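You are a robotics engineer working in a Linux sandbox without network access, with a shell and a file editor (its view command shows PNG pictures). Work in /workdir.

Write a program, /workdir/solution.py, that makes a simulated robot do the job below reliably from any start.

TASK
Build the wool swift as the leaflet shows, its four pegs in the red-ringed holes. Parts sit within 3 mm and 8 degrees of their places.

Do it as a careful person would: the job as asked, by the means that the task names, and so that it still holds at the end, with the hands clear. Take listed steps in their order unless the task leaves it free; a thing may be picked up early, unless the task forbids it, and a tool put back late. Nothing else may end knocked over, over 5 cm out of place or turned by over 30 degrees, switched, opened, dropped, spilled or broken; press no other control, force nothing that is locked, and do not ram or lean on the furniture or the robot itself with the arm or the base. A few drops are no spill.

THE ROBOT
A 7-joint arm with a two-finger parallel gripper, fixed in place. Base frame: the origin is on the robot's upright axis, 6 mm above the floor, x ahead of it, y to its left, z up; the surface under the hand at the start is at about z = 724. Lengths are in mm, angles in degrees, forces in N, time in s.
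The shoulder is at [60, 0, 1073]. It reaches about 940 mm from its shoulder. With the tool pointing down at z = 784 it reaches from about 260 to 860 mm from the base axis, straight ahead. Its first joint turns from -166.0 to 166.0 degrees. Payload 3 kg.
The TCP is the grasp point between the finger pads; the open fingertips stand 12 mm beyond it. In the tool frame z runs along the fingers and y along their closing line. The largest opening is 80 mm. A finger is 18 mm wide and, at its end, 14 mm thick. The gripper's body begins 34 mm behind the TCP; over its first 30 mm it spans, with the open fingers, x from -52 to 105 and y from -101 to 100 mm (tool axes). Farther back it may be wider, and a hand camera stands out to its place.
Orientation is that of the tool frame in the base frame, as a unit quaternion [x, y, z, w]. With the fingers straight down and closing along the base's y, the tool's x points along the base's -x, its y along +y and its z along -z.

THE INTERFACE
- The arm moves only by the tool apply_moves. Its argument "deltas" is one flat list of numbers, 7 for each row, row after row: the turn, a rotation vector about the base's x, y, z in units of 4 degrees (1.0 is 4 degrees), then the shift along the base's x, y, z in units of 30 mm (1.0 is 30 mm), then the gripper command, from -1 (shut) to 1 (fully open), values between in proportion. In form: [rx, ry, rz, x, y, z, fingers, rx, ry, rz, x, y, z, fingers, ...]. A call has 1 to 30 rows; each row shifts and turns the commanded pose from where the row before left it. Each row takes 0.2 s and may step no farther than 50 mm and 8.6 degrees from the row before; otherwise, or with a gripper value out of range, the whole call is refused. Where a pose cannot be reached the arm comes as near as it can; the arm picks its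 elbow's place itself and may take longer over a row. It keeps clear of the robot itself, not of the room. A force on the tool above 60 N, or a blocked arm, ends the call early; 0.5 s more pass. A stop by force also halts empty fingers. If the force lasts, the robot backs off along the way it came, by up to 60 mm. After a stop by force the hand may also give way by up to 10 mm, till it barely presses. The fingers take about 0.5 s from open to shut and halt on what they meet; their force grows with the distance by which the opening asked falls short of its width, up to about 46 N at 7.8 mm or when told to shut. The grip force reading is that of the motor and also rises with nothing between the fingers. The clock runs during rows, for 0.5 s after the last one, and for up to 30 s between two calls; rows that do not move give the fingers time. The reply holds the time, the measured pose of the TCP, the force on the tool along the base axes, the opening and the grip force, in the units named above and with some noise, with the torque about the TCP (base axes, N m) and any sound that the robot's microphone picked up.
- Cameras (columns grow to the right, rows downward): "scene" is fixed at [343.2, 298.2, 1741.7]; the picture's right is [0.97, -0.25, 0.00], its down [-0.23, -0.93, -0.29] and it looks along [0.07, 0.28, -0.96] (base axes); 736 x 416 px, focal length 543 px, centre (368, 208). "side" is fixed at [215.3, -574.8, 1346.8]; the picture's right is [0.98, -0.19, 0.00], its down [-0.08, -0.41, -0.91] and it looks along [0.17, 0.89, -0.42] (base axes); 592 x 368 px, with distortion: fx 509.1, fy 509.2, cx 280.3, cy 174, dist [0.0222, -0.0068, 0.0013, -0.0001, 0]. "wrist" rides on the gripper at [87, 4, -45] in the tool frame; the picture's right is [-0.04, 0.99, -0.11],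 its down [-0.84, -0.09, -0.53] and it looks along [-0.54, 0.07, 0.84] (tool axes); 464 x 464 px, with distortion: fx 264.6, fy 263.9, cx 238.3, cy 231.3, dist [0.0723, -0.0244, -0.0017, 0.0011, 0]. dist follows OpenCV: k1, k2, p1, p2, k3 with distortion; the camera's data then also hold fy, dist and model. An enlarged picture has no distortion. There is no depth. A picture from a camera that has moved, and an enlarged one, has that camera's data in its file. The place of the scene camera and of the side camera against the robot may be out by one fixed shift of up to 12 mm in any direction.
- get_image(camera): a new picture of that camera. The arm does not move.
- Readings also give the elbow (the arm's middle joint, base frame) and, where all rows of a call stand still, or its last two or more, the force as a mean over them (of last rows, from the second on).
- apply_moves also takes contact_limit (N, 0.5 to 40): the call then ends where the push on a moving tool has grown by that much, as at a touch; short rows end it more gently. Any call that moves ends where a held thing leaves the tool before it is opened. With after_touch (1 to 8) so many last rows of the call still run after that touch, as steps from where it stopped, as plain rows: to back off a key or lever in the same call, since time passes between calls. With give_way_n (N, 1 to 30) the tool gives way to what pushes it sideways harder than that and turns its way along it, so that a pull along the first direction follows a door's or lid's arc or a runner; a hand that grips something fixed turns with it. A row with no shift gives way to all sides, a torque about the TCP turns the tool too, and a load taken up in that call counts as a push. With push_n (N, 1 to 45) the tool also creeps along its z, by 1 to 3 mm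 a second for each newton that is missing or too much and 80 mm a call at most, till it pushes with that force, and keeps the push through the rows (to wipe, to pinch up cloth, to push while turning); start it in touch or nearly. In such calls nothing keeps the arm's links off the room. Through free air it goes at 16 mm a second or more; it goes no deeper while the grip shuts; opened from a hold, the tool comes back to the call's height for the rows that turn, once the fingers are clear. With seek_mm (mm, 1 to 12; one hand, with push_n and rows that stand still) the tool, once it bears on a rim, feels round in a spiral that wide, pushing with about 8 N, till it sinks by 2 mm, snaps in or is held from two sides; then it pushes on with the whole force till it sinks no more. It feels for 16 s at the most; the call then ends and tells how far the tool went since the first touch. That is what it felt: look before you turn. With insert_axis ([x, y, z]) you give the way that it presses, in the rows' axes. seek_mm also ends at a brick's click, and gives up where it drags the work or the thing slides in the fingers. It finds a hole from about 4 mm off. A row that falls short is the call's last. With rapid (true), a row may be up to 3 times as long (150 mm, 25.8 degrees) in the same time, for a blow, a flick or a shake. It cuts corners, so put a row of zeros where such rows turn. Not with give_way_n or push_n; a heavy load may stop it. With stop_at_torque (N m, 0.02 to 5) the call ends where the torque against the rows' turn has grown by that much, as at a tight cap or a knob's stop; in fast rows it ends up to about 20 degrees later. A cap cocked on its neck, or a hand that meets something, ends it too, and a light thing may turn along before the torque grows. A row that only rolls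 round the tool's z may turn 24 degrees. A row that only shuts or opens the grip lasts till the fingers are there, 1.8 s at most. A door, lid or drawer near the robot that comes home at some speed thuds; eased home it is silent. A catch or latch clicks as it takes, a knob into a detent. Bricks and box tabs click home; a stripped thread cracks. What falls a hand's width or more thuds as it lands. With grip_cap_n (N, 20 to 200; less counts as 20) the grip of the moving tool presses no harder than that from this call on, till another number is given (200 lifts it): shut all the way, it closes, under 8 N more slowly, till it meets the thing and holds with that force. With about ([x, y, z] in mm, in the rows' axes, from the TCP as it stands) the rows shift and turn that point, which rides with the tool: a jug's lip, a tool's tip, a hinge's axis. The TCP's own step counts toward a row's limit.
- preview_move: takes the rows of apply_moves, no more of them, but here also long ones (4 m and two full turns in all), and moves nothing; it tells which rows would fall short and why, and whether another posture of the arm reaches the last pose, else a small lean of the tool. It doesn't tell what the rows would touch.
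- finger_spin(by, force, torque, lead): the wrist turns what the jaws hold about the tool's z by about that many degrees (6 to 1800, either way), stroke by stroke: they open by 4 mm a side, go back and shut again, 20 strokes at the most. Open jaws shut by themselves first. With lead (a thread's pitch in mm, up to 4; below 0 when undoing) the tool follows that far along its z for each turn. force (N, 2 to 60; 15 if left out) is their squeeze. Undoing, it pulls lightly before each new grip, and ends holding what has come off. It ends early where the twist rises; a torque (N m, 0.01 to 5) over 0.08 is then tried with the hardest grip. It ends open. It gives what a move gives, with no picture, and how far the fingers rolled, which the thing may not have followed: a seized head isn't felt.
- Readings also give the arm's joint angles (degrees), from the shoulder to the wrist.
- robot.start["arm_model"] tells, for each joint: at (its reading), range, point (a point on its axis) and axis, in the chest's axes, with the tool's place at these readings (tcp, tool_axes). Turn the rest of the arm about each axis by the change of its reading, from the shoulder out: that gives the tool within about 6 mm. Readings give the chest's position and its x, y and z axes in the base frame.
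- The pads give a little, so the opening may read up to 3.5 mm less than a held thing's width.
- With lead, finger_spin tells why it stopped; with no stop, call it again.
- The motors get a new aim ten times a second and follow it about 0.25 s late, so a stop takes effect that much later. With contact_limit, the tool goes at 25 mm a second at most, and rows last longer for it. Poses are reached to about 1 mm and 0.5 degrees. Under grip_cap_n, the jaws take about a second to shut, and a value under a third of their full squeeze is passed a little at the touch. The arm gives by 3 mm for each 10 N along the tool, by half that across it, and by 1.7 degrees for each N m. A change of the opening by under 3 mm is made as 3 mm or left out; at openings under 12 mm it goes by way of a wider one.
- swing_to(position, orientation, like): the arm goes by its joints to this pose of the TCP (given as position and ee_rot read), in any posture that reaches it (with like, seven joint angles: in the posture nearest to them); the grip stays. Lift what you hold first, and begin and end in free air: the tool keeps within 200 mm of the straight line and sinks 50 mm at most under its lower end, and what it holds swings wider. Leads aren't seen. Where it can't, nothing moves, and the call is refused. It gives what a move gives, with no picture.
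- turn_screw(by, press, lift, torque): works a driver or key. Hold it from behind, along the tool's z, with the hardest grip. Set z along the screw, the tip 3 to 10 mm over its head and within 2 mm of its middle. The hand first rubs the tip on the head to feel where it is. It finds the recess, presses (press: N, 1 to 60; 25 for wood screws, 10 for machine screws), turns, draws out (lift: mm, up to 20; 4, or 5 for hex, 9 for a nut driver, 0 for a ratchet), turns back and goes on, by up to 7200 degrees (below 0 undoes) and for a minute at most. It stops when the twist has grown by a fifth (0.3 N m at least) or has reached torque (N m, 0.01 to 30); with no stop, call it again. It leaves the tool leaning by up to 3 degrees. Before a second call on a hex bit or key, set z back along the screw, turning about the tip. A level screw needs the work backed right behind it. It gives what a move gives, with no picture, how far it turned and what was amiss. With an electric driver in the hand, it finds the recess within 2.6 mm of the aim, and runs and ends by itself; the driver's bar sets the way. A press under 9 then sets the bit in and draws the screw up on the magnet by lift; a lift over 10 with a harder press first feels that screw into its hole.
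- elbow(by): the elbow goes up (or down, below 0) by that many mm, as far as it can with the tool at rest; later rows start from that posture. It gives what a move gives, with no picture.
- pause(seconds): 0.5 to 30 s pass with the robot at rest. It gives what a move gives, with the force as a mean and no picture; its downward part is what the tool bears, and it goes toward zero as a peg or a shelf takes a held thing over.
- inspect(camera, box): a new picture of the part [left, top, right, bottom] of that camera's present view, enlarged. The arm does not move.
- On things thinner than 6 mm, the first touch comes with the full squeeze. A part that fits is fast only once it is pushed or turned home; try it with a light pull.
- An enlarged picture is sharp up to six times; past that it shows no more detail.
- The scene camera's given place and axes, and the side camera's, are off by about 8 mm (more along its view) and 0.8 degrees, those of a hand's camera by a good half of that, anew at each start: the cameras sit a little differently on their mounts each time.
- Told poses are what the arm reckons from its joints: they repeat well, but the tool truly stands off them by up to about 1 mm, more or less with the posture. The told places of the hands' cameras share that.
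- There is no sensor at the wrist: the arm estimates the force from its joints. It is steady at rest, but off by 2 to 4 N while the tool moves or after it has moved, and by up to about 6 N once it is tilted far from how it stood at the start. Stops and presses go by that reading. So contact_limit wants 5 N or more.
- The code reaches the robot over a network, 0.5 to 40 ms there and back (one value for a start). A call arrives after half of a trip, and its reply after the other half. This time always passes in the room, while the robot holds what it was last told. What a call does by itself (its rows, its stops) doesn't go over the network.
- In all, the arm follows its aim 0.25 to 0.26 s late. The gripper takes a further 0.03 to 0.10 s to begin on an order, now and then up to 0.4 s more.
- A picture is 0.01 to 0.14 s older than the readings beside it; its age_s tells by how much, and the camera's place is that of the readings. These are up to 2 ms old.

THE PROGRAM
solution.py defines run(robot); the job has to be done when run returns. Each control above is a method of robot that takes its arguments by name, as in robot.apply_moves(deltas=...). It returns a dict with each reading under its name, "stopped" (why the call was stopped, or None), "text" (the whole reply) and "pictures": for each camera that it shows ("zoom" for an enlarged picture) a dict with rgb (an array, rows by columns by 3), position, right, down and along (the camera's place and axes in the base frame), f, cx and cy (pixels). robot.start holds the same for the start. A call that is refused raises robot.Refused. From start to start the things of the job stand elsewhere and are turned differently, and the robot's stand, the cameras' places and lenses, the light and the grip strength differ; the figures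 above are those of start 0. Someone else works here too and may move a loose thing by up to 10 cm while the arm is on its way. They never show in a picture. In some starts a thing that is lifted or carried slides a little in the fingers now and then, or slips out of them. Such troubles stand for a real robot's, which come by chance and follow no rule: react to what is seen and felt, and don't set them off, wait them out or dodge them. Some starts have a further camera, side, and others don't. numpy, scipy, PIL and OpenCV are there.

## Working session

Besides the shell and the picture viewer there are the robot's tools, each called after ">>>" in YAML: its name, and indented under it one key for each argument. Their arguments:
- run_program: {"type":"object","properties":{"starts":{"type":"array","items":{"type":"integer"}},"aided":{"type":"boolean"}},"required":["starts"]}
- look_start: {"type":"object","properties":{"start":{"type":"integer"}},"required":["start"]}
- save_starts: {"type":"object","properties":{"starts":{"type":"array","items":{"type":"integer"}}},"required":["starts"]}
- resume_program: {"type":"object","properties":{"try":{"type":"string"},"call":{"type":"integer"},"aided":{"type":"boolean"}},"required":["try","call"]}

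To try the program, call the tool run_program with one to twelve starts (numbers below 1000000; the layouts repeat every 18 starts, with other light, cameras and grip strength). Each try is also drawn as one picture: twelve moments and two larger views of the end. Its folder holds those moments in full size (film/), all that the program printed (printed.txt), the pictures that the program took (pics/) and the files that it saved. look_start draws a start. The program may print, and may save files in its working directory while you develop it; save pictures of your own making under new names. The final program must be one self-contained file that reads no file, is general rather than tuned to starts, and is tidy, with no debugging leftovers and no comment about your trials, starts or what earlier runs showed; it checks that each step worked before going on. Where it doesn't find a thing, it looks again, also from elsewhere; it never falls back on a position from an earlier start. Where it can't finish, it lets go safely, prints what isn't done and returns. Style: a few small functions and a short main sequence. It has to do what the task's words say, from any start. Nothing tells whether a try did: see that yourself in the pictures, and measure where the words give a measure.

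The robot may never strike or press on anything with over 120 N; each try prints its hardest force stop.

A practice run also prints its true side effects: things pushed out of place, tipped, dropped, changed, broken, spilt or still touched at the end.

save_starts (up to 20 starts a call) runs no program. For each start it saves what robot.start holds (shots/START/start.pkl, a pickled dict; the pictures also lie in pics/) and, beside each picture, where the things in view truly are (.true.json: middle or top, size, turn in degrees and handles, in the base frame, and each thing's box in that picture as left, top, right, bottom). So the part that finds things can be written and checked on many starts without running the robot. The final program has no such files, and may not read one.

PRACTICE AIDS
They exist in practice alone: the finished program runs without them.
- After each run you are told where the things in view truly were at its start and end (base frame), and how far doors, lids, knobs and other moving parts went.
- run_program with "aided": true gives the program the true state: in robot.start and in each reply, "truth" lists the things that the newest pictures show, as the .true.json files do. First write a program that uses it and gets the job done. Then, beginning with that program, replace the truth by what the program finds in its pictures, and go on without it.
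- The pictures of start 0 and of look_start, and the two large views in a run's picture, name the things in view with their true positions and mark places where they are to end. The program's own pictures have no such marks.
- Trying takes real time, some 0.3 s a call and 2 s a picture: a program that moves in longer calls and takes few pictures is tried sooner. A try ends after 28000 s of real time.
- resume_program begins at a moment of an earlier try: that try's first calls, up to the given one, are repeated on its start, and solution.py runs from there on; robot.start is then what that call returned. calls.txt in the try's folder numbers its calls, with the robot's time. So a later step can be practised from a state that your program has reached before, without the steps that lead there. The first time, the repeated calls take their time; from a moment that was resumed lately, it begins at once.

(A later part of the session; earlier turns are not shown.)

```bash
cd /workdir && cat src/a_*.py src/b_*.py
```

```text
"""Builds the wool swift: base bar, cross bar, spindle, spacer disc, two arms and four pegs.

The parts are found with the wrist camera by fitting their shapes to the edges in its pictures.
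Lengths are in mm and angles in degrees; shapes are nominal and share one measured size factor.
"""
from collections import Counter
from contextlib import suppress
from dataclasses import dataclass, field, replace
from functools import cached_property, lru_cache, reduce
from itertools import product

import cv2
import numpy as np
from scipy import ndimage
from scipy.spatial import cKDTree
from scipy.spatial.transform import Rotation

X, Y, Z = np.eye(3)
DOWN = np.diag([-1.0, 1.0, -1.0])
CORNERS = np.array(list(product((False, True), repeat=3)))
COLOUR_AXES = np.array([[1 / 3, 1 / 3, 1 / 3], [-2.5, 2.5, 0], [0, 1, -1]])
CLEAR_EDGE = 0.05


class Setback(Exception):
    """A step did not work out; it may be tried again."""


# ---------------------------------------------------------------- geometry

def turn(vector):
    """Rotation matrix of a rotation vector in degrees."""
    return Rotation.from_rotvec(np.array(vector, float), degrees=True).as_matrix()


def rotvec(matrix):
    return Rotation.from_matrix(matrix).as_rotvec(degrees=True)


def heading(vector):
    return np.degrees(np.arctan2(vector[..., 1], vector[..., 0]))


def bearing(angle):
    return np.stack([np.cos(np.radians(angle)), np.sin(np.radians(angle)), 0 * angle], -1)


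def wrap(angle, period=360):
    return (angle + period / 2) % period - period / 2


def unit(vectors):
    return vectors / (np.linalg.norm(vectors, axis=-1, keepdims=True) + 1e-9)


def apart(a, b):
    """Level distance between points."""
    return np.linalg.norm((np.asarray(a) - b)[..., :2], axis=-1)


@dataclass(frozen=True)
class Pose:
    p: np.ndarray
    R: np.ndarray

    def __call__(self, points):
        return np.asarray(points, float) @ self.R.T + self.p

    def __matmul__(self, other):
        return Pose(self(other.p), self.R @ other.R)

    def inv(self):
        return Pose(-self.p @ self.R, self.R.T)

    def moved(self, shift):
        return Pose(self.p + shift, self.R)

    def lifted_to(self, z):
        return self.moved((z - self.p[2]) * Z)

    def stepped(self, step):
        """Shifted by step[:3] and turned by step[3:6], both in its own axes."""
        return self @ Pose(np.asarray(step[:3], float), turn(step[3:6]))

    @property
    def yaw(self):
        return heading(self.R[:, 0])

    @property
    def tilt(self):
        return np.degrees(np.arccos(np.clip(abs(self.R[2, 2]), 0, 1)))


def level(point, yaw=0.0):
    return Pose(np.array(point, float), turn(yaw * Z))


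def downward(point, yaw):
    """A tool pose with the fingers down and the camera looking towards `yaw`."""
    return Pose(np.array(point, float), turn(yaw * Z) @ DOWN)


# ---------------------------------------------------------------- the parts

def circle(radius, z=0.0, x=0.0):
    return radius * bearing(np.arange(0.0, 360, 10)) + [x, 0, z]


def cuboid(low, high):
    """Points along the edges of a box that run along x."""
    xs = np.linspace(low[0], high[0], 2 + int((high[0] - low[0]) / 10))
    return np.array([[x, y, z] for x in xs for y in (low[1], high[1]) for z in (low[2], high[2])])


def turned(*profile):
    """A convex solid of revolution from (radius, height) pairs."""
    return np.vstack([circle(radius, z) for radius, z in profile])


@dataclass(frozen=True, eq=False)
class Shape:
    """Convex solids and upward hole rims (x, z, radius); the origin is the middle of the underside."""
    name: str
    solids: tuple
    rims: tuple = ()

    points = cached_property(lambda self: np.vstack(self.solids))
    boxes = cached_property(lambda self: np.array([[solid.min(0), solid.max(0)] for solid in self.solids]))
    length = property(lambda self: np.ptp(self.points[:, 0]))
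    width = property(lambda self: np.ptp(self.points[:, 1]))
    height = property(lambda self: np.ptp(self.points[:, 2]))


def lath(name, length, width, height, notch_up, peg_holes=()):
    x, y, gap = length / 2, width / 2, width / 2 + 0.7
    low, high = (0, height / 2) if notch_up else (height / 2, height)
    solids = (cuboid((-x, -y, 0), (-gap, y, height)), cuboid((-gap, -y, low), (gap, y, high)),
              cuboid((gap, -y, 0), (x, y, height)))
    return Shape(name, solids, ((0, high, 4.5), *((side * at, height, 6.05) for at in peg_holes for side in (-1, 1))))


PEG_HOLES = (100, 140, 180)
BASE_BAR = lath("base bar", 290, 44, 20, True)
CROSS_BAR = lath("cross bar", 290, 44, 20, False)
LOWER_ARM = lath("lower arm", 400, 34, 18, True, PEG_HOLES)
UPPER_ARM = lath("upper arm", 400, 34, 18, False, PEG_HOLES)
SPINDLE = Shape("spindle", (turned((2.7, 0), (4, 1.3), (4, 66.7), (2.7, 68)),))
DISC = Shape("spacer disc", (turned((20.5, 0), (22, 1.5), (22, 18.5), (20.5, 20)),), ((0, 18.5, 4.5),))
PEG = Shape("peg", (turned((4.3, 0), (5.6, 1.5), (5.6, 16)), turned((8, 16), (8, 94)),
                    turned((8, 94), (11, 98), (11, 104), (7, 109))))
TENON = 16
RESTING = {SPINDLE: (4, 0), PEG: (9.4, 2.1)}
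ARMS, BARS = (LOWER_ARM, UPPER_ARM), (BASE_BAR, CROSS_BAR)
LATHS = ARMS + BARS
PARTS = (BASE_BAR, CROSS_BAR, SPINDLE, DISC, LOWER_ARM, UPPER_ARM, PEG, PEG, PEG, PEG)


@dataclass(frozen=True, eq=False)
class Thing:
    """A shape at a pose. Below the height `sunk` it is hidden; `support` tells how well it fitted."""
    shape: Shape
    pose: Pose
    size: float
    sunk: float = -1.0
    support: float = 0.0
    tag: object = field(default_factory=object)

    def points(self, local=None):
        return self.pose((self.shape.points if local is None else np.asarray(local, float)) * self.size)

    def corners(self):
        """The eight corners of each solid's box."""
        return self.points(np.where(CORNERS, self.shape.boxes[:, 1:], self.shape.boxes[:, :1]))

    def hides(self, eye, points):
        """Which points lie inside or behind this thing, seen from the eye."""
        eye, points = self.pose.inv()(eye), self.pose.inv()(points)
        hidden = np.zeros(points.shape[:-1], bool)
        for box in self.shape.boxes * self.size + [[-1], [1]]:
            reach = (box - eye) / (points - eye + 1e-9)[..., None, :]
            enter, leave = reach.min(-2).max(-1), reach.max(-2).min(-1)
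            hidden |= (enter < np.minimum(leave, 1)) & (enter > 0)
        return hidden

    @property
    def top(self):
        return self.points(self.shape.height * Z)

    @property
    def middle(self):
        return (self.pose.p + self.top) / 2

    @property
    def lying(self):
        return self.pose.tilt > 45

    def play(self, shift, rise, spin):
        """Spreads for a fit, in the thing's own axes, that let it move about on what it rests on."""
        return [rise, shift, shift, 3 * spin, 0, 0] if self.lying else [shift, shift, rise, 0, 0, spin * (self.shape in LATHS)]

    def at(self, pose):
        return replace(self, pose=pose)

    def stepped(self, step):
        return replace(self, pose=self.pose.stepped(step), size=self.size + step[6])


def laid_down(shape, spot, size):
    """A spindle or peg on its side: its middle is over the spot, its foot points along the spot's x, its own x down."""
    radius, slope = RESTING[shape]
    pose = spot.stepped([0, 0, radius * size, 0, slope - 90, 0]) @ level([0, 0, -shape.height * size / 2], 180)
    return Thing(shape, pose, size)


def misfit(seen, goal):
    """How far a part is from a place: in mm, or in steps of two degrees."""
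    turned_by = abs(wrap(seen.pose.yaw - goal.pose.yaw, 180)) if seen.shape in LATHS else 0
    return max(np.linalg.norm(seen.middle - goal.middle), (goal.pose.inv() @ seen.pose).tilt / 2, turned_by / 2)


# ---------------------------------------------------------------- pictures

def sample(image, pixels, border=cv2.BORDER_REPLICATE):
    pixels = np.clip(pixels, -9999, 9999).astype(np.float32)
    return cv2.remap(image, pixels[..., 0], pixels[..., 1], cv2.INTER_LINEAR, borderMode=border)


class View:
    """A picture without distortion; `fix` corrects the camera's told pose, `screens` are things in the way."""

    def __init__(self, picture, fix, screens=()):
        axes = np.column_stack([picture[key] for key in ("right", "down", "along")])
        self.told = Pose(np.array(picture["position"], float), Rotation.from_matrix(axes).as_matrix())
        self.f, self.centre = picture["f"], np.array([picture["cx"], picture["cy"]]) - 0.5
        self.fix, self.screens, self.rgb = fix, screens, picture["rgb"]
        self.extent = np.array(self.rgb.shape[1::-1])
        self.light = cv2.GaussianBlur((self.rgb.astype(np.float32) + 12) ** 2, (0, 0), 0.8)
        smooth = cv2.GaussianBlur(self.rgb.astype(np.float32), (0, 0), 1.0) + 6
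        self.green = np.log(smooth[..., 1] / smooth[..., 0])

    @property
    def pose(self):
        return self.told.stepped(self.fix)

    def project(self, points, pose=None):
        local = (pose or self.pose).inv()(points)
        depth = np.maximum(local[..., 2], 1e-3)
        return local[..., :2] / depth[..., None] * self.f + self.centre, depth

    def shows(self, pixels, border=3):
        return ((pixels > border) & (pixels < self.extent - 1 - border)).all(-1)

    def outline(self, points):
        """Indices, pixels and depths of the corners of a convex solid's outline."""
        pixels, depth = self.project(points)
        ahead = np.flatnonzero((depth > 6) & self.shows(pixels, -4000))
        if len(ahead) < 3:
            return None
        corners = ahead[cv2.convexHull(pixels[ahead].astype(np.float32), returnPoints=False)[:, 0]]
        return corners, pixels[corners], depth[corners]

    def sees(self, points, border=3, own=None):
        """Which points lie in the picture and behind no screen but the one with their own tag."""
        seen, eye = self.shows(self.project(points)[0], border), self.pose.p
        for screen in self.screens:
            if screen.tag is not own:
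                seen[seen] = ~screen.hides(eye, points[seen])
        return seen


# ---------------------------------------------------------------- fitting shapes to edges

def covered(hull, pixels):
    sides = np.roll(hull, -1, 0) - hull
    offset = pixels[:, None] - hull
    return (sides[:, 0] * offset[..., 1] - sides[:, 1] * offset[..., 0] >= 0).all(1)


def along_outline(local, pixels, depth, spacing):
    """Evenly spaced model points along a closed outline, with their outward normals in the picture."""
    sides = np.roll(pixels, -1, 0) - pixels
    length = np.linalg.norm(sides, axis=1) + 1e-6
    ends = np.cumsum(length)
    marks = np.arange(spacing / 2, ends[-1], spacing)
    i = np.searchsorted(ends, marks)
    j = (i + 1) % len(pixels)
    part = 1 - (ends[i] - marks) / length[i]
    part = part * depth[i] / (part * depth[i] + (1 - part) * depth[j])
    return local[i] + part[:, None] * (local[j] - local[i]), unit(sides[i, ::-1] * [1, -1])


def model_edges(view, thing):
    """Model points on the visible outline and hole rims, their normals, and which lie on rims."""
    solids = thing.shape.solids
    pieces = [*solids, *(circle(radius, z, x) for x, z, radius in thing.shape.rims
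                         if view.sees(thing.points([[x, 0, z]]), 3, thing.tag)[0])]
    hulls = [view.outline(thing.points(piece)) for piece in pieces]
    found = [np.zeros((0, 6))]
    for k, (piece, hull) in enumerate(zip(pieces, hulls)):
        if hull is not None:
            is_rim = k >= len(solids)
            local, normal = along_outline(piece[hull[0]], hull[1], hull[2], 2.5 if is_rim else 5)
            outside = view.project(thing.points(local))[0] + 2.5 * normal
            keep = local[:, 2] > thing.sunk
            for other in [] if is_rim else filter(None, hulls[:k] + hulls[k + 1:len(solids)]):
                keep &= ~covered(other[1], outside)
            found.append(np.c_[local, normal, np.full(len(local), is_rim)][keep])
    found = np.vstack(found)
    found = found[view.sees(thing.points(found[:, :3]), 7, thing.tag)]
    return found[:, :3], found[:, 3:5], found[:, 5] > 0


def edge_strength(view, pixels, normal, is_rim, offsets):
    """Colour gradient across each model point at the given pixel offsets; a rim has to be dark inside."""
    line = pixels[:, None] + offsets[None, :, None] * normal[:, None]
    sideways = (normal[:, ::-1] * [1, -1] * np.where(is_rim, 0.8, 2.0)[:, None])[:, None]
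    light = sum(sample(view.light, line + k * sideways) for k in (-1, 0, 1))
    around = ndimage.uniform_filter1d(light.mean(2), 21, axis=1, mode="nearest")
    slope = np.gradient(light @ COLOUR_AXES.T, offsets, axis=1) / around[..., None]
    return np.where(is_rim[:, None], np.maximum(slope[..., 0], 0), np.linalg.norm(slope, axis=2)) * view.shows(line)


def measure_one(view, thing, reach):
    local, normal, is_rim = model_edges(view, thing)
    offsets = np.arange(-reach, reach + 0.1, 0.5)
    if not len(local):
        return np.zeros((0, len(offsets))), np.zeros((0, 13)), is_rim
    points, camera, steps = thing.points(local), view.pose, 1e-3 * np.eye(7)
    pixels = view.project(points, camera)[0]
    shifted = [view.project(thing.stepped(step).points(local), camera)[0] for step in steps]
    shifted += [view.project(points, camera.stepped(step))[0] for step in steps[:6]]
    jacobian = np.column_stack([((other - pixels) * normal).sum(1) * 1e3 for other in shifted])
    return edge_strength(view, pixels, normal, is_rim, offsets), jacobian, is_rim


def measure(views, thing, reach):
    """Per model point: edge strengths within `reach` pixels, and how pose, size and camera move the point."""
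    return [np.concatenate(column) for column in zip(*(measure_one(view, thing, reach) for view in views))]


def nearest_edges(strength):
    """Offset in pixels of the strongest edge in each row, and how far it can be trusted."""
    rows, peak = np.arange(len(strength)), strength.argmax(1)
    i = np.clip(peak, 1, strength.shape[1] - 2)
    before, top, after = (strength[rows, i + k] for k in (-1, 0, 1))
    finer = np.clip(0.5 * (before - after) / np.minimum(before - 2 * top + after, -1e-9), -1, 1)
    return (i + finer - (strength.shape[1] - 1) / 2) / 2, (peak == i) * top ** 2 / (top ** 2 + CLEAR_EDGE ** 2)


def solve(jacobian, offset, trust, spread, taken):
    """Robust least-squares step; `taken` is the way already gone from a guess with the given spread."""
    scaled, step = jacobian * spread, np.zeros(len(spread))
    pull = taken / np.where(spread > 0, spread, 1)
    for tolerance in (3.0, 2.0, 1.2, 1.0):
        weighted = 0.15 * scaled.T * trust / (1 + ((offset - scaled @ step) / tolerance) ** 2) ** 2
        step = np.linalg.solve(weighted @ scaled + np.eye(len(spread)), weighted @ offset - pull)
    return step * spread


def search(views, thing, spread):
    """The step, within about twice the spread, that lays the most model points on edges."""
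    jacobian = measure(views, thing, 1)[1][:, :7]
    if not len(jacobian):
        return np.zeros(7)
    reach = int(np.clip(2.2 * np.percentile(np.linalg.norm(jacobian * spread, axis=1), 90), 4, 150))
    strength, jacobian, _ = measure(views, thing, reach)
    some = slice(None, None, 1 + len(strength) // 500)
    strength, scaled = strength[some] / (strength[some] + 2 * CLEAR_EDGE), (jacobian[some, :7] * spread).T
    random, best = np.random.default_rng(0), np.zeros(7)
    for width in (1.0, 0.5, 0.25, 0.12, 0.06, 0.06):
        blurred = ndimage.gaussian_filter1d(ndimage.maximum_filter1d(strength, 1 + int(reach * width / 4)), 2)
        steps = random.normal(size=(1500, 7)) * width
        steps[1000:] = np.eye(7)[random.choice(np.flatnonzero(spread), 500)] * random.normal(size=(500, 1))
        tries = np.vstack([best, np.clip(best + steps, -2.2, 2.2)]) * (spread > 0)
        index = np.clip(np.rint(2 * (tries @ scaled + reach)).astype(int), 0, 4 * reach)
        score = blurred[np.arange(len(blurred)), index].mean(1) - 0.002 * (tries ** 2).sum(1)
        best = tries[score.argmax()]
    return best * spread


def refine(views, thing, spread, taken):
    """Pulls a thing onto the nearest edges; with 13 spreads the camera's correction is adjusted too."""
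    count = len(spread)
    for reach in (5, 3, 2.5):
        strength, jacobian, is_rim = measure(views, thing, reach)
        if len(strength) < 12:
            return replace(thing, support=0.0)
        offset, trust = nearest_edges(strength)
        step = solve(jacobian[:, :count], offset, trust, spread, taken)
        thing, taken = thing.stepped(step), taken + step
        views[0].fix[:count - 7] += step[7:]
    hit = trust * (np.abs(offset - jacobian[:, :count] @ step) < 1.5)
    shares = [hit[kind].mean() for kind in (is_rim, ~is_rim) if kind.sum() > 9] or [0]
    return replace(thing, support=float(np.mean([*shares, min(shares), min(shares)])))


def fit(views, thing, spread):
    """Fits three shifts and three turns in the thing's own axes; the support is the share of edges found."""
    spread = np.array([*spread, 0.0])
    step = search(views, thing, spread)
    return refine(views, thing.stepped(step), spread, step)


def best_fit(views, things, spread):
    return max((fit(views, thing, spread) for thing in things), key=lambda thing: thing.support)


def calibrate(views, thing):
    """Finds the camera's correction, and the size of a thing at a known height, from several views of it."""
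    spread = np.array([20, 20, 0, 0, 0, 5, 0.05, 6, 6, 6, 1, 1, 1])
    for doubt in (1.0, 0.5, 0.25):
        rows, offsets = [], []
        for view in views:
            alone = fit([view], thing, doubt * np.array([8, 8, 8, 0, 0, 2]))
            change = thing.pose.inv() @ alone.pose
            rows.append(measure([view], thing, 1)[1] * alone.support ** 3)
            offsets.append(rows[-1][:, :6] @ np.r_[change.p, rotvec(change.R)])
        scaled = np.vstack(rows) * spread
        step = spread * np.linalg.solve(scaled.T @ scaled + 30 * np.eye(13), scaled.T @ np.concatenate(offsets))
        thing = thing.stepped(step)
        views[0].fix += step[7:]
    for _ in range(2):
        thing = refine(views, thing, spread, np.zeros(13))
    return thing


# ---------------------------------------------------------------- the hand

PALM = (cuboid((-34, -102, -107), (34, 102, -33)),)
FITTINGS = (cuboid((-54, -24, -107), (-34, 24, -50)), cuboid((34, -14, -107), (70, 16, -55)),
            cuboid((70, -20, -75), (108, 26, -31)), cuboid((-55, -105, -260), (55, 105, -107)))
WRIST = Shape("wrist", (cuboid((-50, -50, -50), (50, 50, 50)),))


@lru_cache(maxsize=None)
def gripper(opening, whole=True):
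    """The fingers, which thicken away from their tips, and the palm; if whole, with the camera and the flange."""
    finger = [cuboid((-half, opening / 2, z0), (half, opening / 2 + thick, z1))
              for half, thick, z0, z1 in ((9.5, 15, -8, 12), (11, 27, -34, -8))]
    return Shape("gripper", (*finger, *(solid * [1, -1, 1] for solid in finger), *PALM, *FITTINGS * whole))


class Hand:
    """The arm, its gripper and its camera.

    `aim` is the commanded pose, `held` the held thing in the tool frame, `last_held` where a thing was last held.
    """

    def __init__(self, robot):
        self.robot, self.fix, self.opening = robot, np.zeros(6), 80.0
        self.held = self.last_held = None
        self.note(robot.start)
        self.aim = self.pose
        self.lens = View(robot.start["pictures"]["wrist"], np.zeros(6))
        self.mount = self.pose.inv() @ self.lens.told
        self.shoulder = np.add(robot.start["chest position"], robot.start["arm_model"]["point"][0])

    def note(self, reply):
        self.pose = Pose(np.array(reply["position"], float), Rotation.from_quat(reply["ee_rot"]).as_matrix())
        self.width, self.force, self.stopped = reply["width"], np.array(reply["force"]), reply["stopped"]
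        self.joints = reply["joint angles"]

    def bulk(self, pose, whole=True):
        """The gripper, what it holds and, if whole, the wrist, with the tool at this pose."""
        held = [self.held.at(pose @ self.held.pose)] if self.held else []
        return [Thing(gripper(round(self.width), whole), pose, 1.0), *held, *[self.wrist(pose)] * whole]

    def wrist(self, pose):
        """The end of the forearm, which lies beside the flange on the shoulder's side."""
        flange, along = pose(-207 * Z), pose.R[:, 2]
        back = -bearing(self.azimuth(flange))
        return Thing(WRIST, Pose(flange + 88 * unit(back - (back @ along) * along), pose.R), 1.0)

    def azimuth(self, point):
        return heading(point - self.shoulder)

    def twist(self, pose):
        """The tool's turn against the arm's plane, counted through the wrist's range, and its lean."""
        x, y, z, w = Rotation.from_matrix(pose.R @ DOWN).as_quat()
        yaw = 2 * np.degrees(np.arctan2(z, w))
        return wrap(yaw - self.azimuth(pose.p) - 45) + 45, rotvec(pose.R @ DOWN @ turn(-yaw * Z))

    def slack(self, pose):
        """How far a pose lies inside what the arm reaches with ease: outwards, inwards and in the wrist's turn."""
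        wrist = self.wrist(pose).pose.p
        return np.array([706 - np.linalg.norm(wrist - self.shoulder), apart(wrist, self.shoulder) - 162,
                         95 - abs(self.twist(pose)[0] - 45) / 2 - max(pose.tilt - 25, 0)])

    def path(self, start, goal, step):
        """Poses along a straight line to the goal, turning the way that the wrist can go."""
        (twist0, lean0), (twist1, lean1) = self.twist(start), self.twist(goal)
        yaw0, wound = twist0 + self.azimuth(start.p), wrap(twist0 + self.joints[6]) - self.joints[6]
        spin = twist1 - wound + wrap(self.azimuth(goal.p) - self.azimuth(start.p))
        spin = wrap(spin) if abs(wrap(twist1 - twist0)) < 18 else spin
        count = 1 + int(max(np.linalg.norm(goal.p - start.p) / step, (abs(spin) + np.linalg.norm(lean1 - lean0)) / 7.5))
        return [Pose(start.p + t * (goal.p - start.p), turn(lean0 + t * (lean1 - lean0)) @ turn((yaw0 + t * spin) * Z) @ DOWN)
                for t in np.linspace(0, 1, count + 1)]

    def send(self, rows, **options):
        deltas = [float(value) for row in rows for value in (*row, self.opening / 40 - 1)]
        width = self.width
        self.note(self.robot.apply_moves(deltas=deltas, **options))
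        if np.any(rows) or self.stopped:
            self.aim = self.pose
        if self.held:
            self.last_held = self.pose(self.held.middle)
        if self.held and self.width < 3:
            name, self.held = self.held.shape.name, None
            raise Setback(f"the {name} slipped out of the fingers")
        if self.held and abs(self.width - width) > 0.8:
            raise Setback(f"the {self.held.shape.name} has shifted in the fingers")

    def push(self, goal, step, **options):
        """Goes straight to the goal, or as far as the call gets."""
        poses = self.path(self.aim, goal, step)
        rows = [np.r_[rotvec(b.R @ a.R.T) / 4, (b.p - a.p) / 30] for a, b in zip(poses, poses[1:])] + [np.zeros(6)]
        for first in range(0, len(rows), 30):
            self.send(rows[first:first + 30], **options)
            if self.stopped:
                return
        if self.is_at(goal, 3):
            miss = goal.inv() @ self.pose
            self.aim = goal.stepped(0.35 * np.r_[miss.p, rotvec(miss.R)])

    def is_at(self, goal, within):
        return np.linalg.norm(goal.p - self.pose.p) < within and np.linalg.norm(rotvec(goal.R @ self.pose.R.T)) < within

    def move(self, goal, step=40, **options):
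        if not self.is_at(goal, 0.3):
            self.push(goal, step, **options)
        if not self.is_at(goal, 4):
            raise Setback(f"the arm did not get to {goal.p.round()} ({self.stopped})")

    def settle(self, goal):
        """Takes out the last level millimetre that a move has left."""
        for _ in range(3):
            if apart(goal.p, self.pose.p) > 0.5:
                self.send([np.r_[0, 0, 0, (goal.p - self.pose.p)[:2] / 30, 0], np.zeros(6)])

    def straighten(self):
        """Turns the upper arm back if it has wound itself up; for use high above the table."""
        if abs(self.joints[2]) > 20:
            like = [float(self.azimuth(self.pose.p)), self.joints[1], 0, self.joints[3], 0, *self.joints[5:]]
            with suppress(self.robot.Refused):
                self.note(self.robot.swing_to(position=self.pose.p.tolist(), like=like,
                                              orientation=Rotation.from_matrix(self.pose.R).as_quat().tolist()))
            self.aim = self.pose

    def grip(self, opening):
        if opening != self.opening:
            self.opening = float(opening)
            self.send([np.zeros(6)] * 2)

    def box_round(self, points, margin):
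        """The square of the camera's picture that shows these points."""
        pixels, depth = self.lens.project(points, (self.pose @ self.mount).stepped(self.fix))
        pixels = np.clip(pixels, 0, self.lens.extent)
        pad = margin * self.lens.f / max(depth.mean(), 30)
        half = np.clip(np.ptp(pixels, axis=0).max() / 2 + pad, min(self.lens.extent) / 10, min(self.lens.extent) / 2)
        middle = np.clip((pixels.min(0) + pixels.max(0)) / 2, half, self.lens.extent - half)
        return [*(middle - half), *(middle + half)]

    def look(self, points=None, margin=15, screens=()):
        """A picture, enlarged on the points. The fingers, the held thing and the screens count as in the way."""
        box = [0, 0, *self.lens.extent] if points is None else self.box_round(np.atleast_2d(points), margin)
        view = View(self.robot.inspect(camera="wrist", box=[float(side) for side in box])["pictures"]["zoom"], self.fix)
        view.screens = [*self.bulk(view.told @ self.mount.inv(), whole=False), *screens]
        return view
```

```bash
cd /workdir && cat src/c_*.py src/d_*.py
```

```text
# ---------------------------------------------------------------- finding things from above

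TABLE_TONE, WOOD_TONE = -0.10, -0.23


def grid(centre, half, cell, z):
    """Level points round a centre, rows along y and columns along x."""
    marks = np.arange(-half, half + cell / 2, cell)
    x, y = np.meshgrid(centre[0] + marks, centre[1] + marks)
    return np.dstack([x, y, np.full_like(x, z)])


def greenness(views, points):
    """The greenest that each point looks in any view, against the table's own tone; NaN where it is unseen."""
    tone = np.percentile([view.green[::8, ::8] for view in views], 85)
    best = np.full(points.shape[:2], np.nan)
    for view in views:
        best = np.fmax(best, np.where(view.sees(points), sample(view.green, view.project(points)[0]) - tone, np.nan))
    return best


def patches(mask, least):
    """The connected patches of a mask that have at least so many cells, the largest first."""
    labels = ndimage.label(mask)[0]
    areas = np.bincount(labels.ravel())
    return [labels == label for label in np.argsort(-areas) if label and areas[label] >= least]


def filled_hull(mask):
    hull = np.zeros(mask.shape, np.uint8)
    if mask.any():
        cv2.fillConvexPoly(hull, cv2.convexHull(np.argwhere(mask)[:, ::-1].astype(np.int32)), 1)
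    return hull > 0


def beside(things, points, margin):
    """Which points lie more than a margin outside the footprints of all these things."""
    clear = np.ones(points.shape[:-1], bool)
    for thing in things:
        axes = bearing(np.arange(0.0, 360, 45) + heading(thing.pose.R[:, 1])).T
        clear &= (points @ axes > (thing.points() @ axes).max(0) + margin).any(-1)
    return clear


def strip_template(length, width, yaw, cell):
    """Rewards a filled strip and penalises anything close beside it or beyond its ends."""
    local = np.abs(level([0, 0, 0], yaw).inv()(grid([0, 0], cell * int((length / 2 + 40) / cell), cell, 0)))
    along, across = local[..., 0] - length / 2, local[..., 1] - width / 2
    inside = (along < 0) & (across < 0)
    beside = (along < 0) & (across > 8) & (across < 18)
    beyond = (along > 14) & (along < 30) & (across < 0)
    return (inside / inside.sum() - 0.6 * beside / beside.sum() - 0.3 * beyond / beyond.sum()).astype(np.float32)


def find_strips(mask, points, length, width, count):
    """Scores and level poses of the strips of this size that match a mask best, the best first."""
    cell, best, yaws = points[0, 1, 0] - points[0, 0, 0], np.zeros(mask.shape), np.zeros(mask.shape)
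    for yaw in np.arange(0.0, 180 * (count > 0), 2.5):
        score = cv2.filter2D(mask.astype(np.float32), -1, strip_template(length, width, yaw, cell))
        best, yaws = np.maximum(best, score), np.where(score > best, yaw, yaws)
    found = []
    while len(found) < count and best.max() > 0.45:
        index = np.unravel_index(best.argmax(), best.shape)
        found.append((best[index], level(points[index], yaws[index])))
        local = np.abs(found[-1][1].inv()(points))
        best[(local[..., 0] < length / 2) & (local[..., 1] < width / 2 + 10)] = 0
    return found


def roundness(view, points, radius):
    """How well a level circle round each point lies on edges of the view."""
    pixels, cell = view.project(points)[0], points[0, 1, 0] - points[0, 0, 0]
    light = cv2.GaussianBlur(sample(view.light, pixels), (0, 0), 0.5 / cell)
    around = cv2.blur(light.mean(2), (9, 9))[..., None]
    down, across = (np.gradient(light @ COLOUR_AXES.T, cell, axis=axis) / around for axis in (0, 1))
    seen, score = view.sees(points), 0
    for c, s, _ in bearing(np.arange(0.0, 180, 15)):
        edge = np.linalg.norm(c * across + s * down, axis=2) - np.linalg.norm(c * down - s * across, axis=2)
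        edge = cv2.dilate(seen * np.maximum(edge, 0) / (np.abs(edge) + 0.15), np.ones((3, 3)))
        for side in (-radius / cell, radius / cell):
            score = score + np.roll(edge, (round(side * s), round(side * c)), (0, 1)) / 24
    return score


def find_circles(views, centre, half, z, radius, count):
    """Scores and middles of the level circles at this height that all the views agree on best."""
    points = grid(centre, half, 0.7, z)
    score = cv2.GaussianBlur(np.mean([roundness(view, points, radius) for view in views], 0), (0, 0), 1)
    found = []
    for _ in range(count):
        found.append((score.max(), points[np.unravel_index(score.argmax(), score.shape)]))
        score[apart(points, found[-1][1]) < radius] = -1
    return found


# ---------------------------------------------------------------- the bench

def tops_of(things):
    """Points spread over things, to keep clear of."""
    return np.vstack([np.zeros((0, 3)), *(thing.points(thing.shape.points * scale)
                                          for thing in things for scale in (1, [1, 0.33, 1]))])


def gaps(tool, things, tops):
    """For each box of these things that ride on the tool: its gap to the tops when it is lowered into place."""
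    sides = bearing(heading(tool.R[:, 1]) + np.arange(0.0, 360, 90))
    normals = np.vstack([sides, -Z, tool.R.T[::2] * np.where(tool.R[2, ::2, None] > 0, -1, 1)])
    extents, beyond = (np.vstack([thing.corners() for thing in things]) @ normals.T).max(1), normals @ tops.T
    beyond = beyond[:, (beyond < extents.max(0)[:, None] + 40).all(0)]
    return reduce(np.maximum, (row - extent[:, None] for row, extent in zip(beyond, extents.T))).min(1, initial=40)


class Bench:
    """What is known of the table: its height and edge, fixed things, and the loose and the built parts."""

    def __init__(self, hand):
        self.hand, self.z, self.size = hand, 728.0, 0.97
        self.loose, self.built, self.site, self.home = [], [], None, None
        self.calibrated = self.astray = self.shifting = False
        self.fixed = self.edge = self.area = np.zeros((0, 3))

    def parts(self):
        return self.loose + self.built

    def tops(self, things=None):
        return np.vstack([self.fixed, tops_of(self.parts() if things is None else things)])

    def missing(self):
        known = [thing.shape for thing in (*self.parts(), self.hand.held) if thing]
        return list((Counter(PARTS) - Counter(known)).elements())

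    def follow(self, old, new):
        """A built lath was seen elsewhere; what it bears has moved with it."""
        change = level(new.pose.p, new.pose.yaw).lifted_to(0) @ level(old.pose.p, old.pose.yaw).lifted_to(0).inv()
        first = PARTS.index(LOWER_ARM) if old.shape in ARMS else 0
        self.built[first:] = [thing.at(change @ thing.pose) for thing in self.built[first:]]

    def forget(self, old):
        self.loose = [thing for thing in self.loose if thing.tag is not old.tag]

    def overhangs(self, thing):
        return cKDTree(self.edge[:, :2]).query(thing.points()[:, :2])[0].min() < 10

    def gap(self, poses, tops):
        return min(gaps(pose, self.hand.bulk(pose), tops).min() for pose in poses)

    def stand(self, pose):
        """The nearest pose to this one that is within reach and clear of everything."""
        tops = self.tops()
        for _ in range(80):
            outwards, inwards, _ = self.hand.slack(pose)
            if min(outwards, inwards) < 0:
                pose = pose.moved(np.sign(outwards - inwards) * 8 * bearing(self.hand.azimuth(pose.p)))
            elif self.gap([pose], tops) < 15:
                pose = pose.moved(8 * Z)
            else:
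                break
        return pose

    def travel(self, goal):
        """Goes to the goal by the lowest way that clears everything: up, across and down."""
        hand, tops = self.hand, np.vstack([self.tops(), self.area])
        start, end = hand.pose, goal
        if apart(start.p, end.p) > 12 or np.linalg.norm(rotvec(end.R @ start.R.T)) > 6:
            for z in min(start.p[2], end.p[2]) + np.arange(0.0, 500, 10):
                start, end = (pose.lifted_to(max(z, pose.p[2])) for pose in (hand.pose, goal))
                if self.gap(hand.path(start, end, 12), tops) > 14:
                    break
        for pose in (start, end):
            if not hand.is_at(pose, 3) and abs(pose.p[2] - goal.p[2]) + apart(pose.p, goal.p) > 3:
                hand.move(pose, 25 if hand.held else 40)
        hand.move(goal, 25 if hand.held else 40)

    def look(self, points, margin=15):
        return self.hand.look(points, margin, self.parts())

    def look_from(self, point, stands):
        """Pictures of a point's surroundings, each by (turn, its place in the tool frame, half width)."""
        views = []
        for spin, place, half in stands:
            pose = downward(point, self.hand.azimuth(point) + spin)
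            self.travel(self.stand(pose.stepped([*-np.array(place), 0, 0, 0])))
            views.append(self.hand.look(point, half))
        return views


# ---------------------------------------------------------------- taking stock

CALIBRATION = ((0, (0, 0, 200), 130), (-80, (0, 0, 120), 90), (0, (0, 80, 120), 90), (0, (0, -80, 120), 90),
               (0, (80, 0, 120), 90), (90, (0, 0, 120), 90), (90, (40, 0, 60), 70), (170, (0, 0, 120), 90),
               (170, (60, 0, 120), 90))
ROUND_ABOUT = tuple((spin, (20, 0, 160), 90) for spin in (-60, 0, 60))
STANCES = ((PEG, 4, 19), (SPINDLE, 4, 22), (DISC, 0, -1), (DISC, 19, -1), (PEG, 42, TENON))
CROWNS = {PEG: (101, 11), SPINDLE: (67, 4), DISC: (19, 21.5)}
PROPPED = ((20, 0), (40, 0), (12, 4), (12, -4), (24, 8), (24, -8), (44, 12), (44, -12))
FOUND = 0.55


def survey(bench):
    """Wide pictures from high up, to either side for as long as the table goes on."""
    hand, views = bench.hand, {}
    first = hand.azimuth(hand.pose.p)
    hand.move(bench.stand(hand.pose.lifted_to(max(hand.pose.p[2], bench.z + 330))))
    hand.grip(80)
    for side in (-28, 28):
        for angle in first + side * np.arange(6):
            if angle not in views:
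                hand.move(downward(hand.shoulder + 520 * bearing(angle), angle).lifted_to(bench.z + 470))
                hand.straighten()
                views[angle] = hand.look(screens=bench.built)
            ahead = np.arange(450, 860, 10)[:, None, None] * bearing(angle + side * np.linspace(0.8, 1.2, 5))
            if np.sum(greenness(list(views.values()), level(hand.shoulder).lifted_to(bench.z)(ahead)) > TABLE_TONE) < 25:
                break
    return list(views.values())


class Chart:
    """The table from above, at some height: which cells belong to it, and which look bare, covered or like wood."""

    def __init__(self, bench, views, height=8):
        self.points = grid(bench.hand.shoulder, 1100, 4, bench.z + height)
        green = greenness(views, self.points)
        self.bare = green > TABLE_TONE
        self.table = filled_hull(np.any(patches(ndimage.binary_opening(self.bare, iterations=3), 2500), 0))
        if not self.table.any():
            raise Setback("the table is not in sight")
        inner = ndimage.binary_erosion(self.table, iterations=3)
        self.covered, self.wood = inner & (green < TABLE_TONE), inner & (green < WOOD_TONE)

    def blobs(self, things):
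        """The covered patches that these things do not account for, as points, the largest first."""
        return [self.points[patch] for patch in patches(self.covered & beside(things, self.points, 10), 14)]


def leaflet_tops(blob, shoulder):
    """The leaflet stands like a tent: it slopes up and back from its straight front edge."""
    frames = [level(blob[0], heading(blob.mean(0) - shoulder) + angle) for angle in np.arange(-50.0, 50)]
    depths = [frame.inv()(blob)[:, 0] for frame in frames]
    best = np.argmax([np.sum(depth < np.percentile(depth, 0.5) + 10) for depth in depths])
    front = np.percentile(depths[best], 0.5) - 3
    sides = frames[best].inv()(blob[depths[best] < front + 30])[:, 1]
    return frames[best]([(front + back, side, min(1.2 * back, 290)) for back in np.arange(0, 330, 8)
                         for side in np.linspace(sides.min() - 3, sides.max() + 3, 36)])


def chart_fixed(bench, chart):
    """Notes the table's edge, walls that may stand round it, the leaflet, and whatever else is no known part."""
    shoulder, blobs = bench.hand.shoulder, chart.blobs(bench.parts())
    rim = chart.table & ~ndimage.binary_erosion(chart.table)
    bench.area, bench.edge = chart.points[::5, ::5][chart.table[::5, ::5]], chart.points[rim]
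    behind = bench.edge + 40 * unit((bench.edge - shoulder) * [1, 1, 0])
    walls = bench.edge[cKDTree(bench.area).query(behind)[0] > 18]
    height = 115 if {PEG, SPINDLE} & set(bench.missing()) else 18
    bench.fixed = np.vstack([walls[apart(walls, shoulder) > 650][::3] + 600 * Z, *(
        leaflet_tops(blob, shoulder) if len(blob) > 2000 else blob[::3] + height * Z for blob in blobs)])


def feel_table(bench):
    """Finds the table's height by touching a bare spot with the fingertips."""
    hand = bench.hand
    spots = bench.area[np.abs(apart(bench.area, hand.shoulder) - 580) < 80]
    room = cKDTree(np.vstack([bench.tops(), bench.edge, bench.edge - 60 * Z])[:, :2]).query(spots[:, :2])[0]
    tools = [downward(spot, hand.azimuth(spot)).lifted_to(bench.z + 12) for spot in spots[room > min(45, room.max() - 5)]]
    tool = max(tools, key=lambda tool: min(bench.gap([tool], bench.tops()), 25) - apart(tool.p, hand.pose.p) / 100)
    bench.travel(tool.moved(120 * Z))
    hand.grip(20)
    hand.move(tool.moved(26 * Z))
    for reach, step in ((52, 2.5), (8, 0.6)):
        hand.push(hand.pose.moved(-reach * Z), step, contact_limit=6)
        if not hand.stopped:
            raise Setback("the table was not felt")
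        bench.z = hand.pose.p[2] - 12
        hand.move(hand.pose.moved(4 * Z))
    hand.move(tool.moved(60 * Z))
    hand.grip(80)


def calibrate_on(bench, arm):
    """Measures the camera's mounting and the parts' size on one end of an arm; tells whether that worked."""
    ends = arm.points([[side * 140, 0, arm.shape.height] for side in (-1, 1)])
    end = min(ends, key=lambda end: abs(apart(end, bench.hand.shoulder) - 540))
    views = bench.look_from(end, CALIBRATION[:1])
    arm = best_fit(views, [replace(arm, shape=shape) for shape in ARMS], [10, 10, 10, 0, 0, 2])
    if arm.support > 0.22:
        arm = calibrate(views + bench.look_from(end, CALIBRATION[1:]), arm.at(arm.pose.lifted_to(bench.z)))
        bench.calibrated = arm.support > 0.7
    if bench.calibrated:
        bench.size = arm.size
    else:
        bench.hand.fix[:] = 0
    return bench.calibrated


def get_bearings(bench, chart):
    """Measures the table's height, the camera's mounting and the size of the parts."""
    bench.loose = rough_laths(bench, chart)
    arms = sorted((strip for strip in bench.loose if strip.shape in ARMS), key=lambda arm: apart(arm.pose.p, bench.hand.shoulder))
    try:
        chart_fixed(bench, chart)
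        feel_table(bench)
        if not any(calibrate_on(bench, arm) for arm in arms):
            raise Setback("the camera could not be measured on an arm")
    finally:
        bench.loose = []


def rough_laths(bench, chart):
    """Strips of wood in the chart that may be the missing arms and bars; they may lie across known parts."""
    wanted, found = [ARMS[0] if shape in ARMS else BARS[0] for shape in bench.missing() if shape in LATHS], []
    while wanted:
        wood = np.where(beside(bench.parts() + found, chart.points, 7), chart.wood, 0.4)
        options = [Thing(shape, pose.lifted_to(bench.z), bench.size, support=score + 0.05 * (shape in ARMS)) for shape in set(wanted)
                   for score, pose in find_strips(wood, chart.points, shape.length * bench.size, shape.width * bench.size + 3, 1)]
        if not options:
            break
        found.append(max(options, key=lambda strip: strip.support))
        wanted.remove(found[-1].shape)
    return found


def note_found(bench, part, least=FOUND):
    new = all(misfit(part, other) > 12 for other in bench.parts() if other.shape.length == part.shape.length)
    if part.support > least and new and part.shape in bench.missing():
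        bench.loose.append(part)


def find_laths(bench, chart):
    """Looks closely at each strip of wood to see which lath it is and just how it lies: flat, or propped up."""
    for strip in sorted(rough_laths(bench, chart), key=lambda strip: -bench.hand.azimuth(strip.pose.p)):
        across = wrap(strip.pose.yaw + 90 - bench.hand.azimuth(strip.pose.p), 180)
        views = bench.look_from(strip.top, ((across, (0, 0, 260), 190), (across, (20, 0, 130), 60)))
        kinds = [replace(strip, shape=shape) for shape in LATHS if shape in bench.missing()]
        part = best_fit(views, kinds, [8, 5, 0.5, 0, 0, 2])
        if part.support < 0.8:
            views += bench.look_from(strip.top, [(across, (-60, side, 180), 130) for side in (-90, 90)])
            kinds = [kind.stepped([0, 0, rise, 0, pitch, 0, 0]) for kind in kinds for rise, pitch in PROPPED]
            part = best_fit(views, [part, best_fit(views, kinds, [14, 8, 6, 3, 2, 2])], [3, 2, 2, 2, 1, 1])
        note_found(bench, part)


def find_standing(bench, views, spot):
    """Looks for pegs, the spindle and the disc by their round tops."""
    for shape, foot, sunk in STANCES:
        (height, radius), count = np.multiply(CROWNS[shape], bench.size), bench.missing().count(shape)
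        if count and (foot < 10 or bench.built):
            for score, top in find_circles(views, spot, 80, bench.z + foot + height, radius, count + 3):
                part = fit(views, Thing(shape, level(top - height * Z), bench.size, sunk), [1.5, 1.5, foot / 30, 0, 0, 0])
                note_found(bench, replace(part, support=(part.support + score) / 2))


def lying_rods(bench, views, spot):
    """What may be a missing peg or spindle on its side."""
    for shape in set(RESTING) & set(bench.missing()):
        points = grid(spot, 130, 1.5, bench.z + RESTING[shape][0])
        mask = (greenness(views, points) < TABLE_TONE) & beside(bench.parts(), points, 2)
        for score, strip in find_strips(mask, points, shape.height * bench.size, 2 * RESTING[shape][0], 2):
            ways = [laid_down(shape, strip.lifted_to(bench.z) @ level([0, 0, 0], spin), bench.size) for spin in (0, 180)]
            rod = best_fit(views, ways, ways[0].play(4, 0.3, 1.5))
            yield replace(rod, support=(rod.support + score) / 2)


def find_round_parts(bench, chart):
    """Looks from three sides where a part was last held and at each patch that is left, till all round parts are found."""
    spots, looks = [(blob.min(0) + blob.max(0)) / 2 for blob in chart.blobs(bench.parts()) if len(blob) < 2000][:8], []
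    for spot in [bench.hand.last_held] * (len(bench.built) > 1) + spots:
        if set(bench.missing()) & set(CROWNS):
            looks.append((bench.look_from(level(spot).lifted_to(bench.z + 48).p, ROUND_ABOUT), spot))
            find_standing(bench, *looks[-1])
    for rod in sorted((rod for look in looks for rod in lying_rods(bench, *look)), key=lambda rod: -rod.support)[:3]:
        if rod.support > FOUND and rod.shape in bench.missing():
            views = bench.look_from(rod.middle, [(spin, (20, 0, 90), 70) for spin in (-50, 50)])
            note_found(bench, fit(views, rod, rod.play(3, 0.3, 1)), 0.7)


def take_stock(bench):
    """Surveys the table and finds the parts whose places are not known."""
    views = survey(bench)
    if not bench.calibrated:
        get_bearings(bench, Chart(bench, views))
    chart = Chart(bench, views)
    bench.loose = [thing for thing in bench.loose if chart.bare[~beside([thing], chart.points, 0)].mean() < 0.3]
    chart_fixed(bench, chart)
    find_laths(bench, chart)
    if set(bench.missing()) & set(LATHS):
        find_laths(bench, Chart(bench, views, 45))
    chart_fixed(bench, chart)
    find_round_parts(bench, chart)
    chart_fixed(bench, chart)
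```

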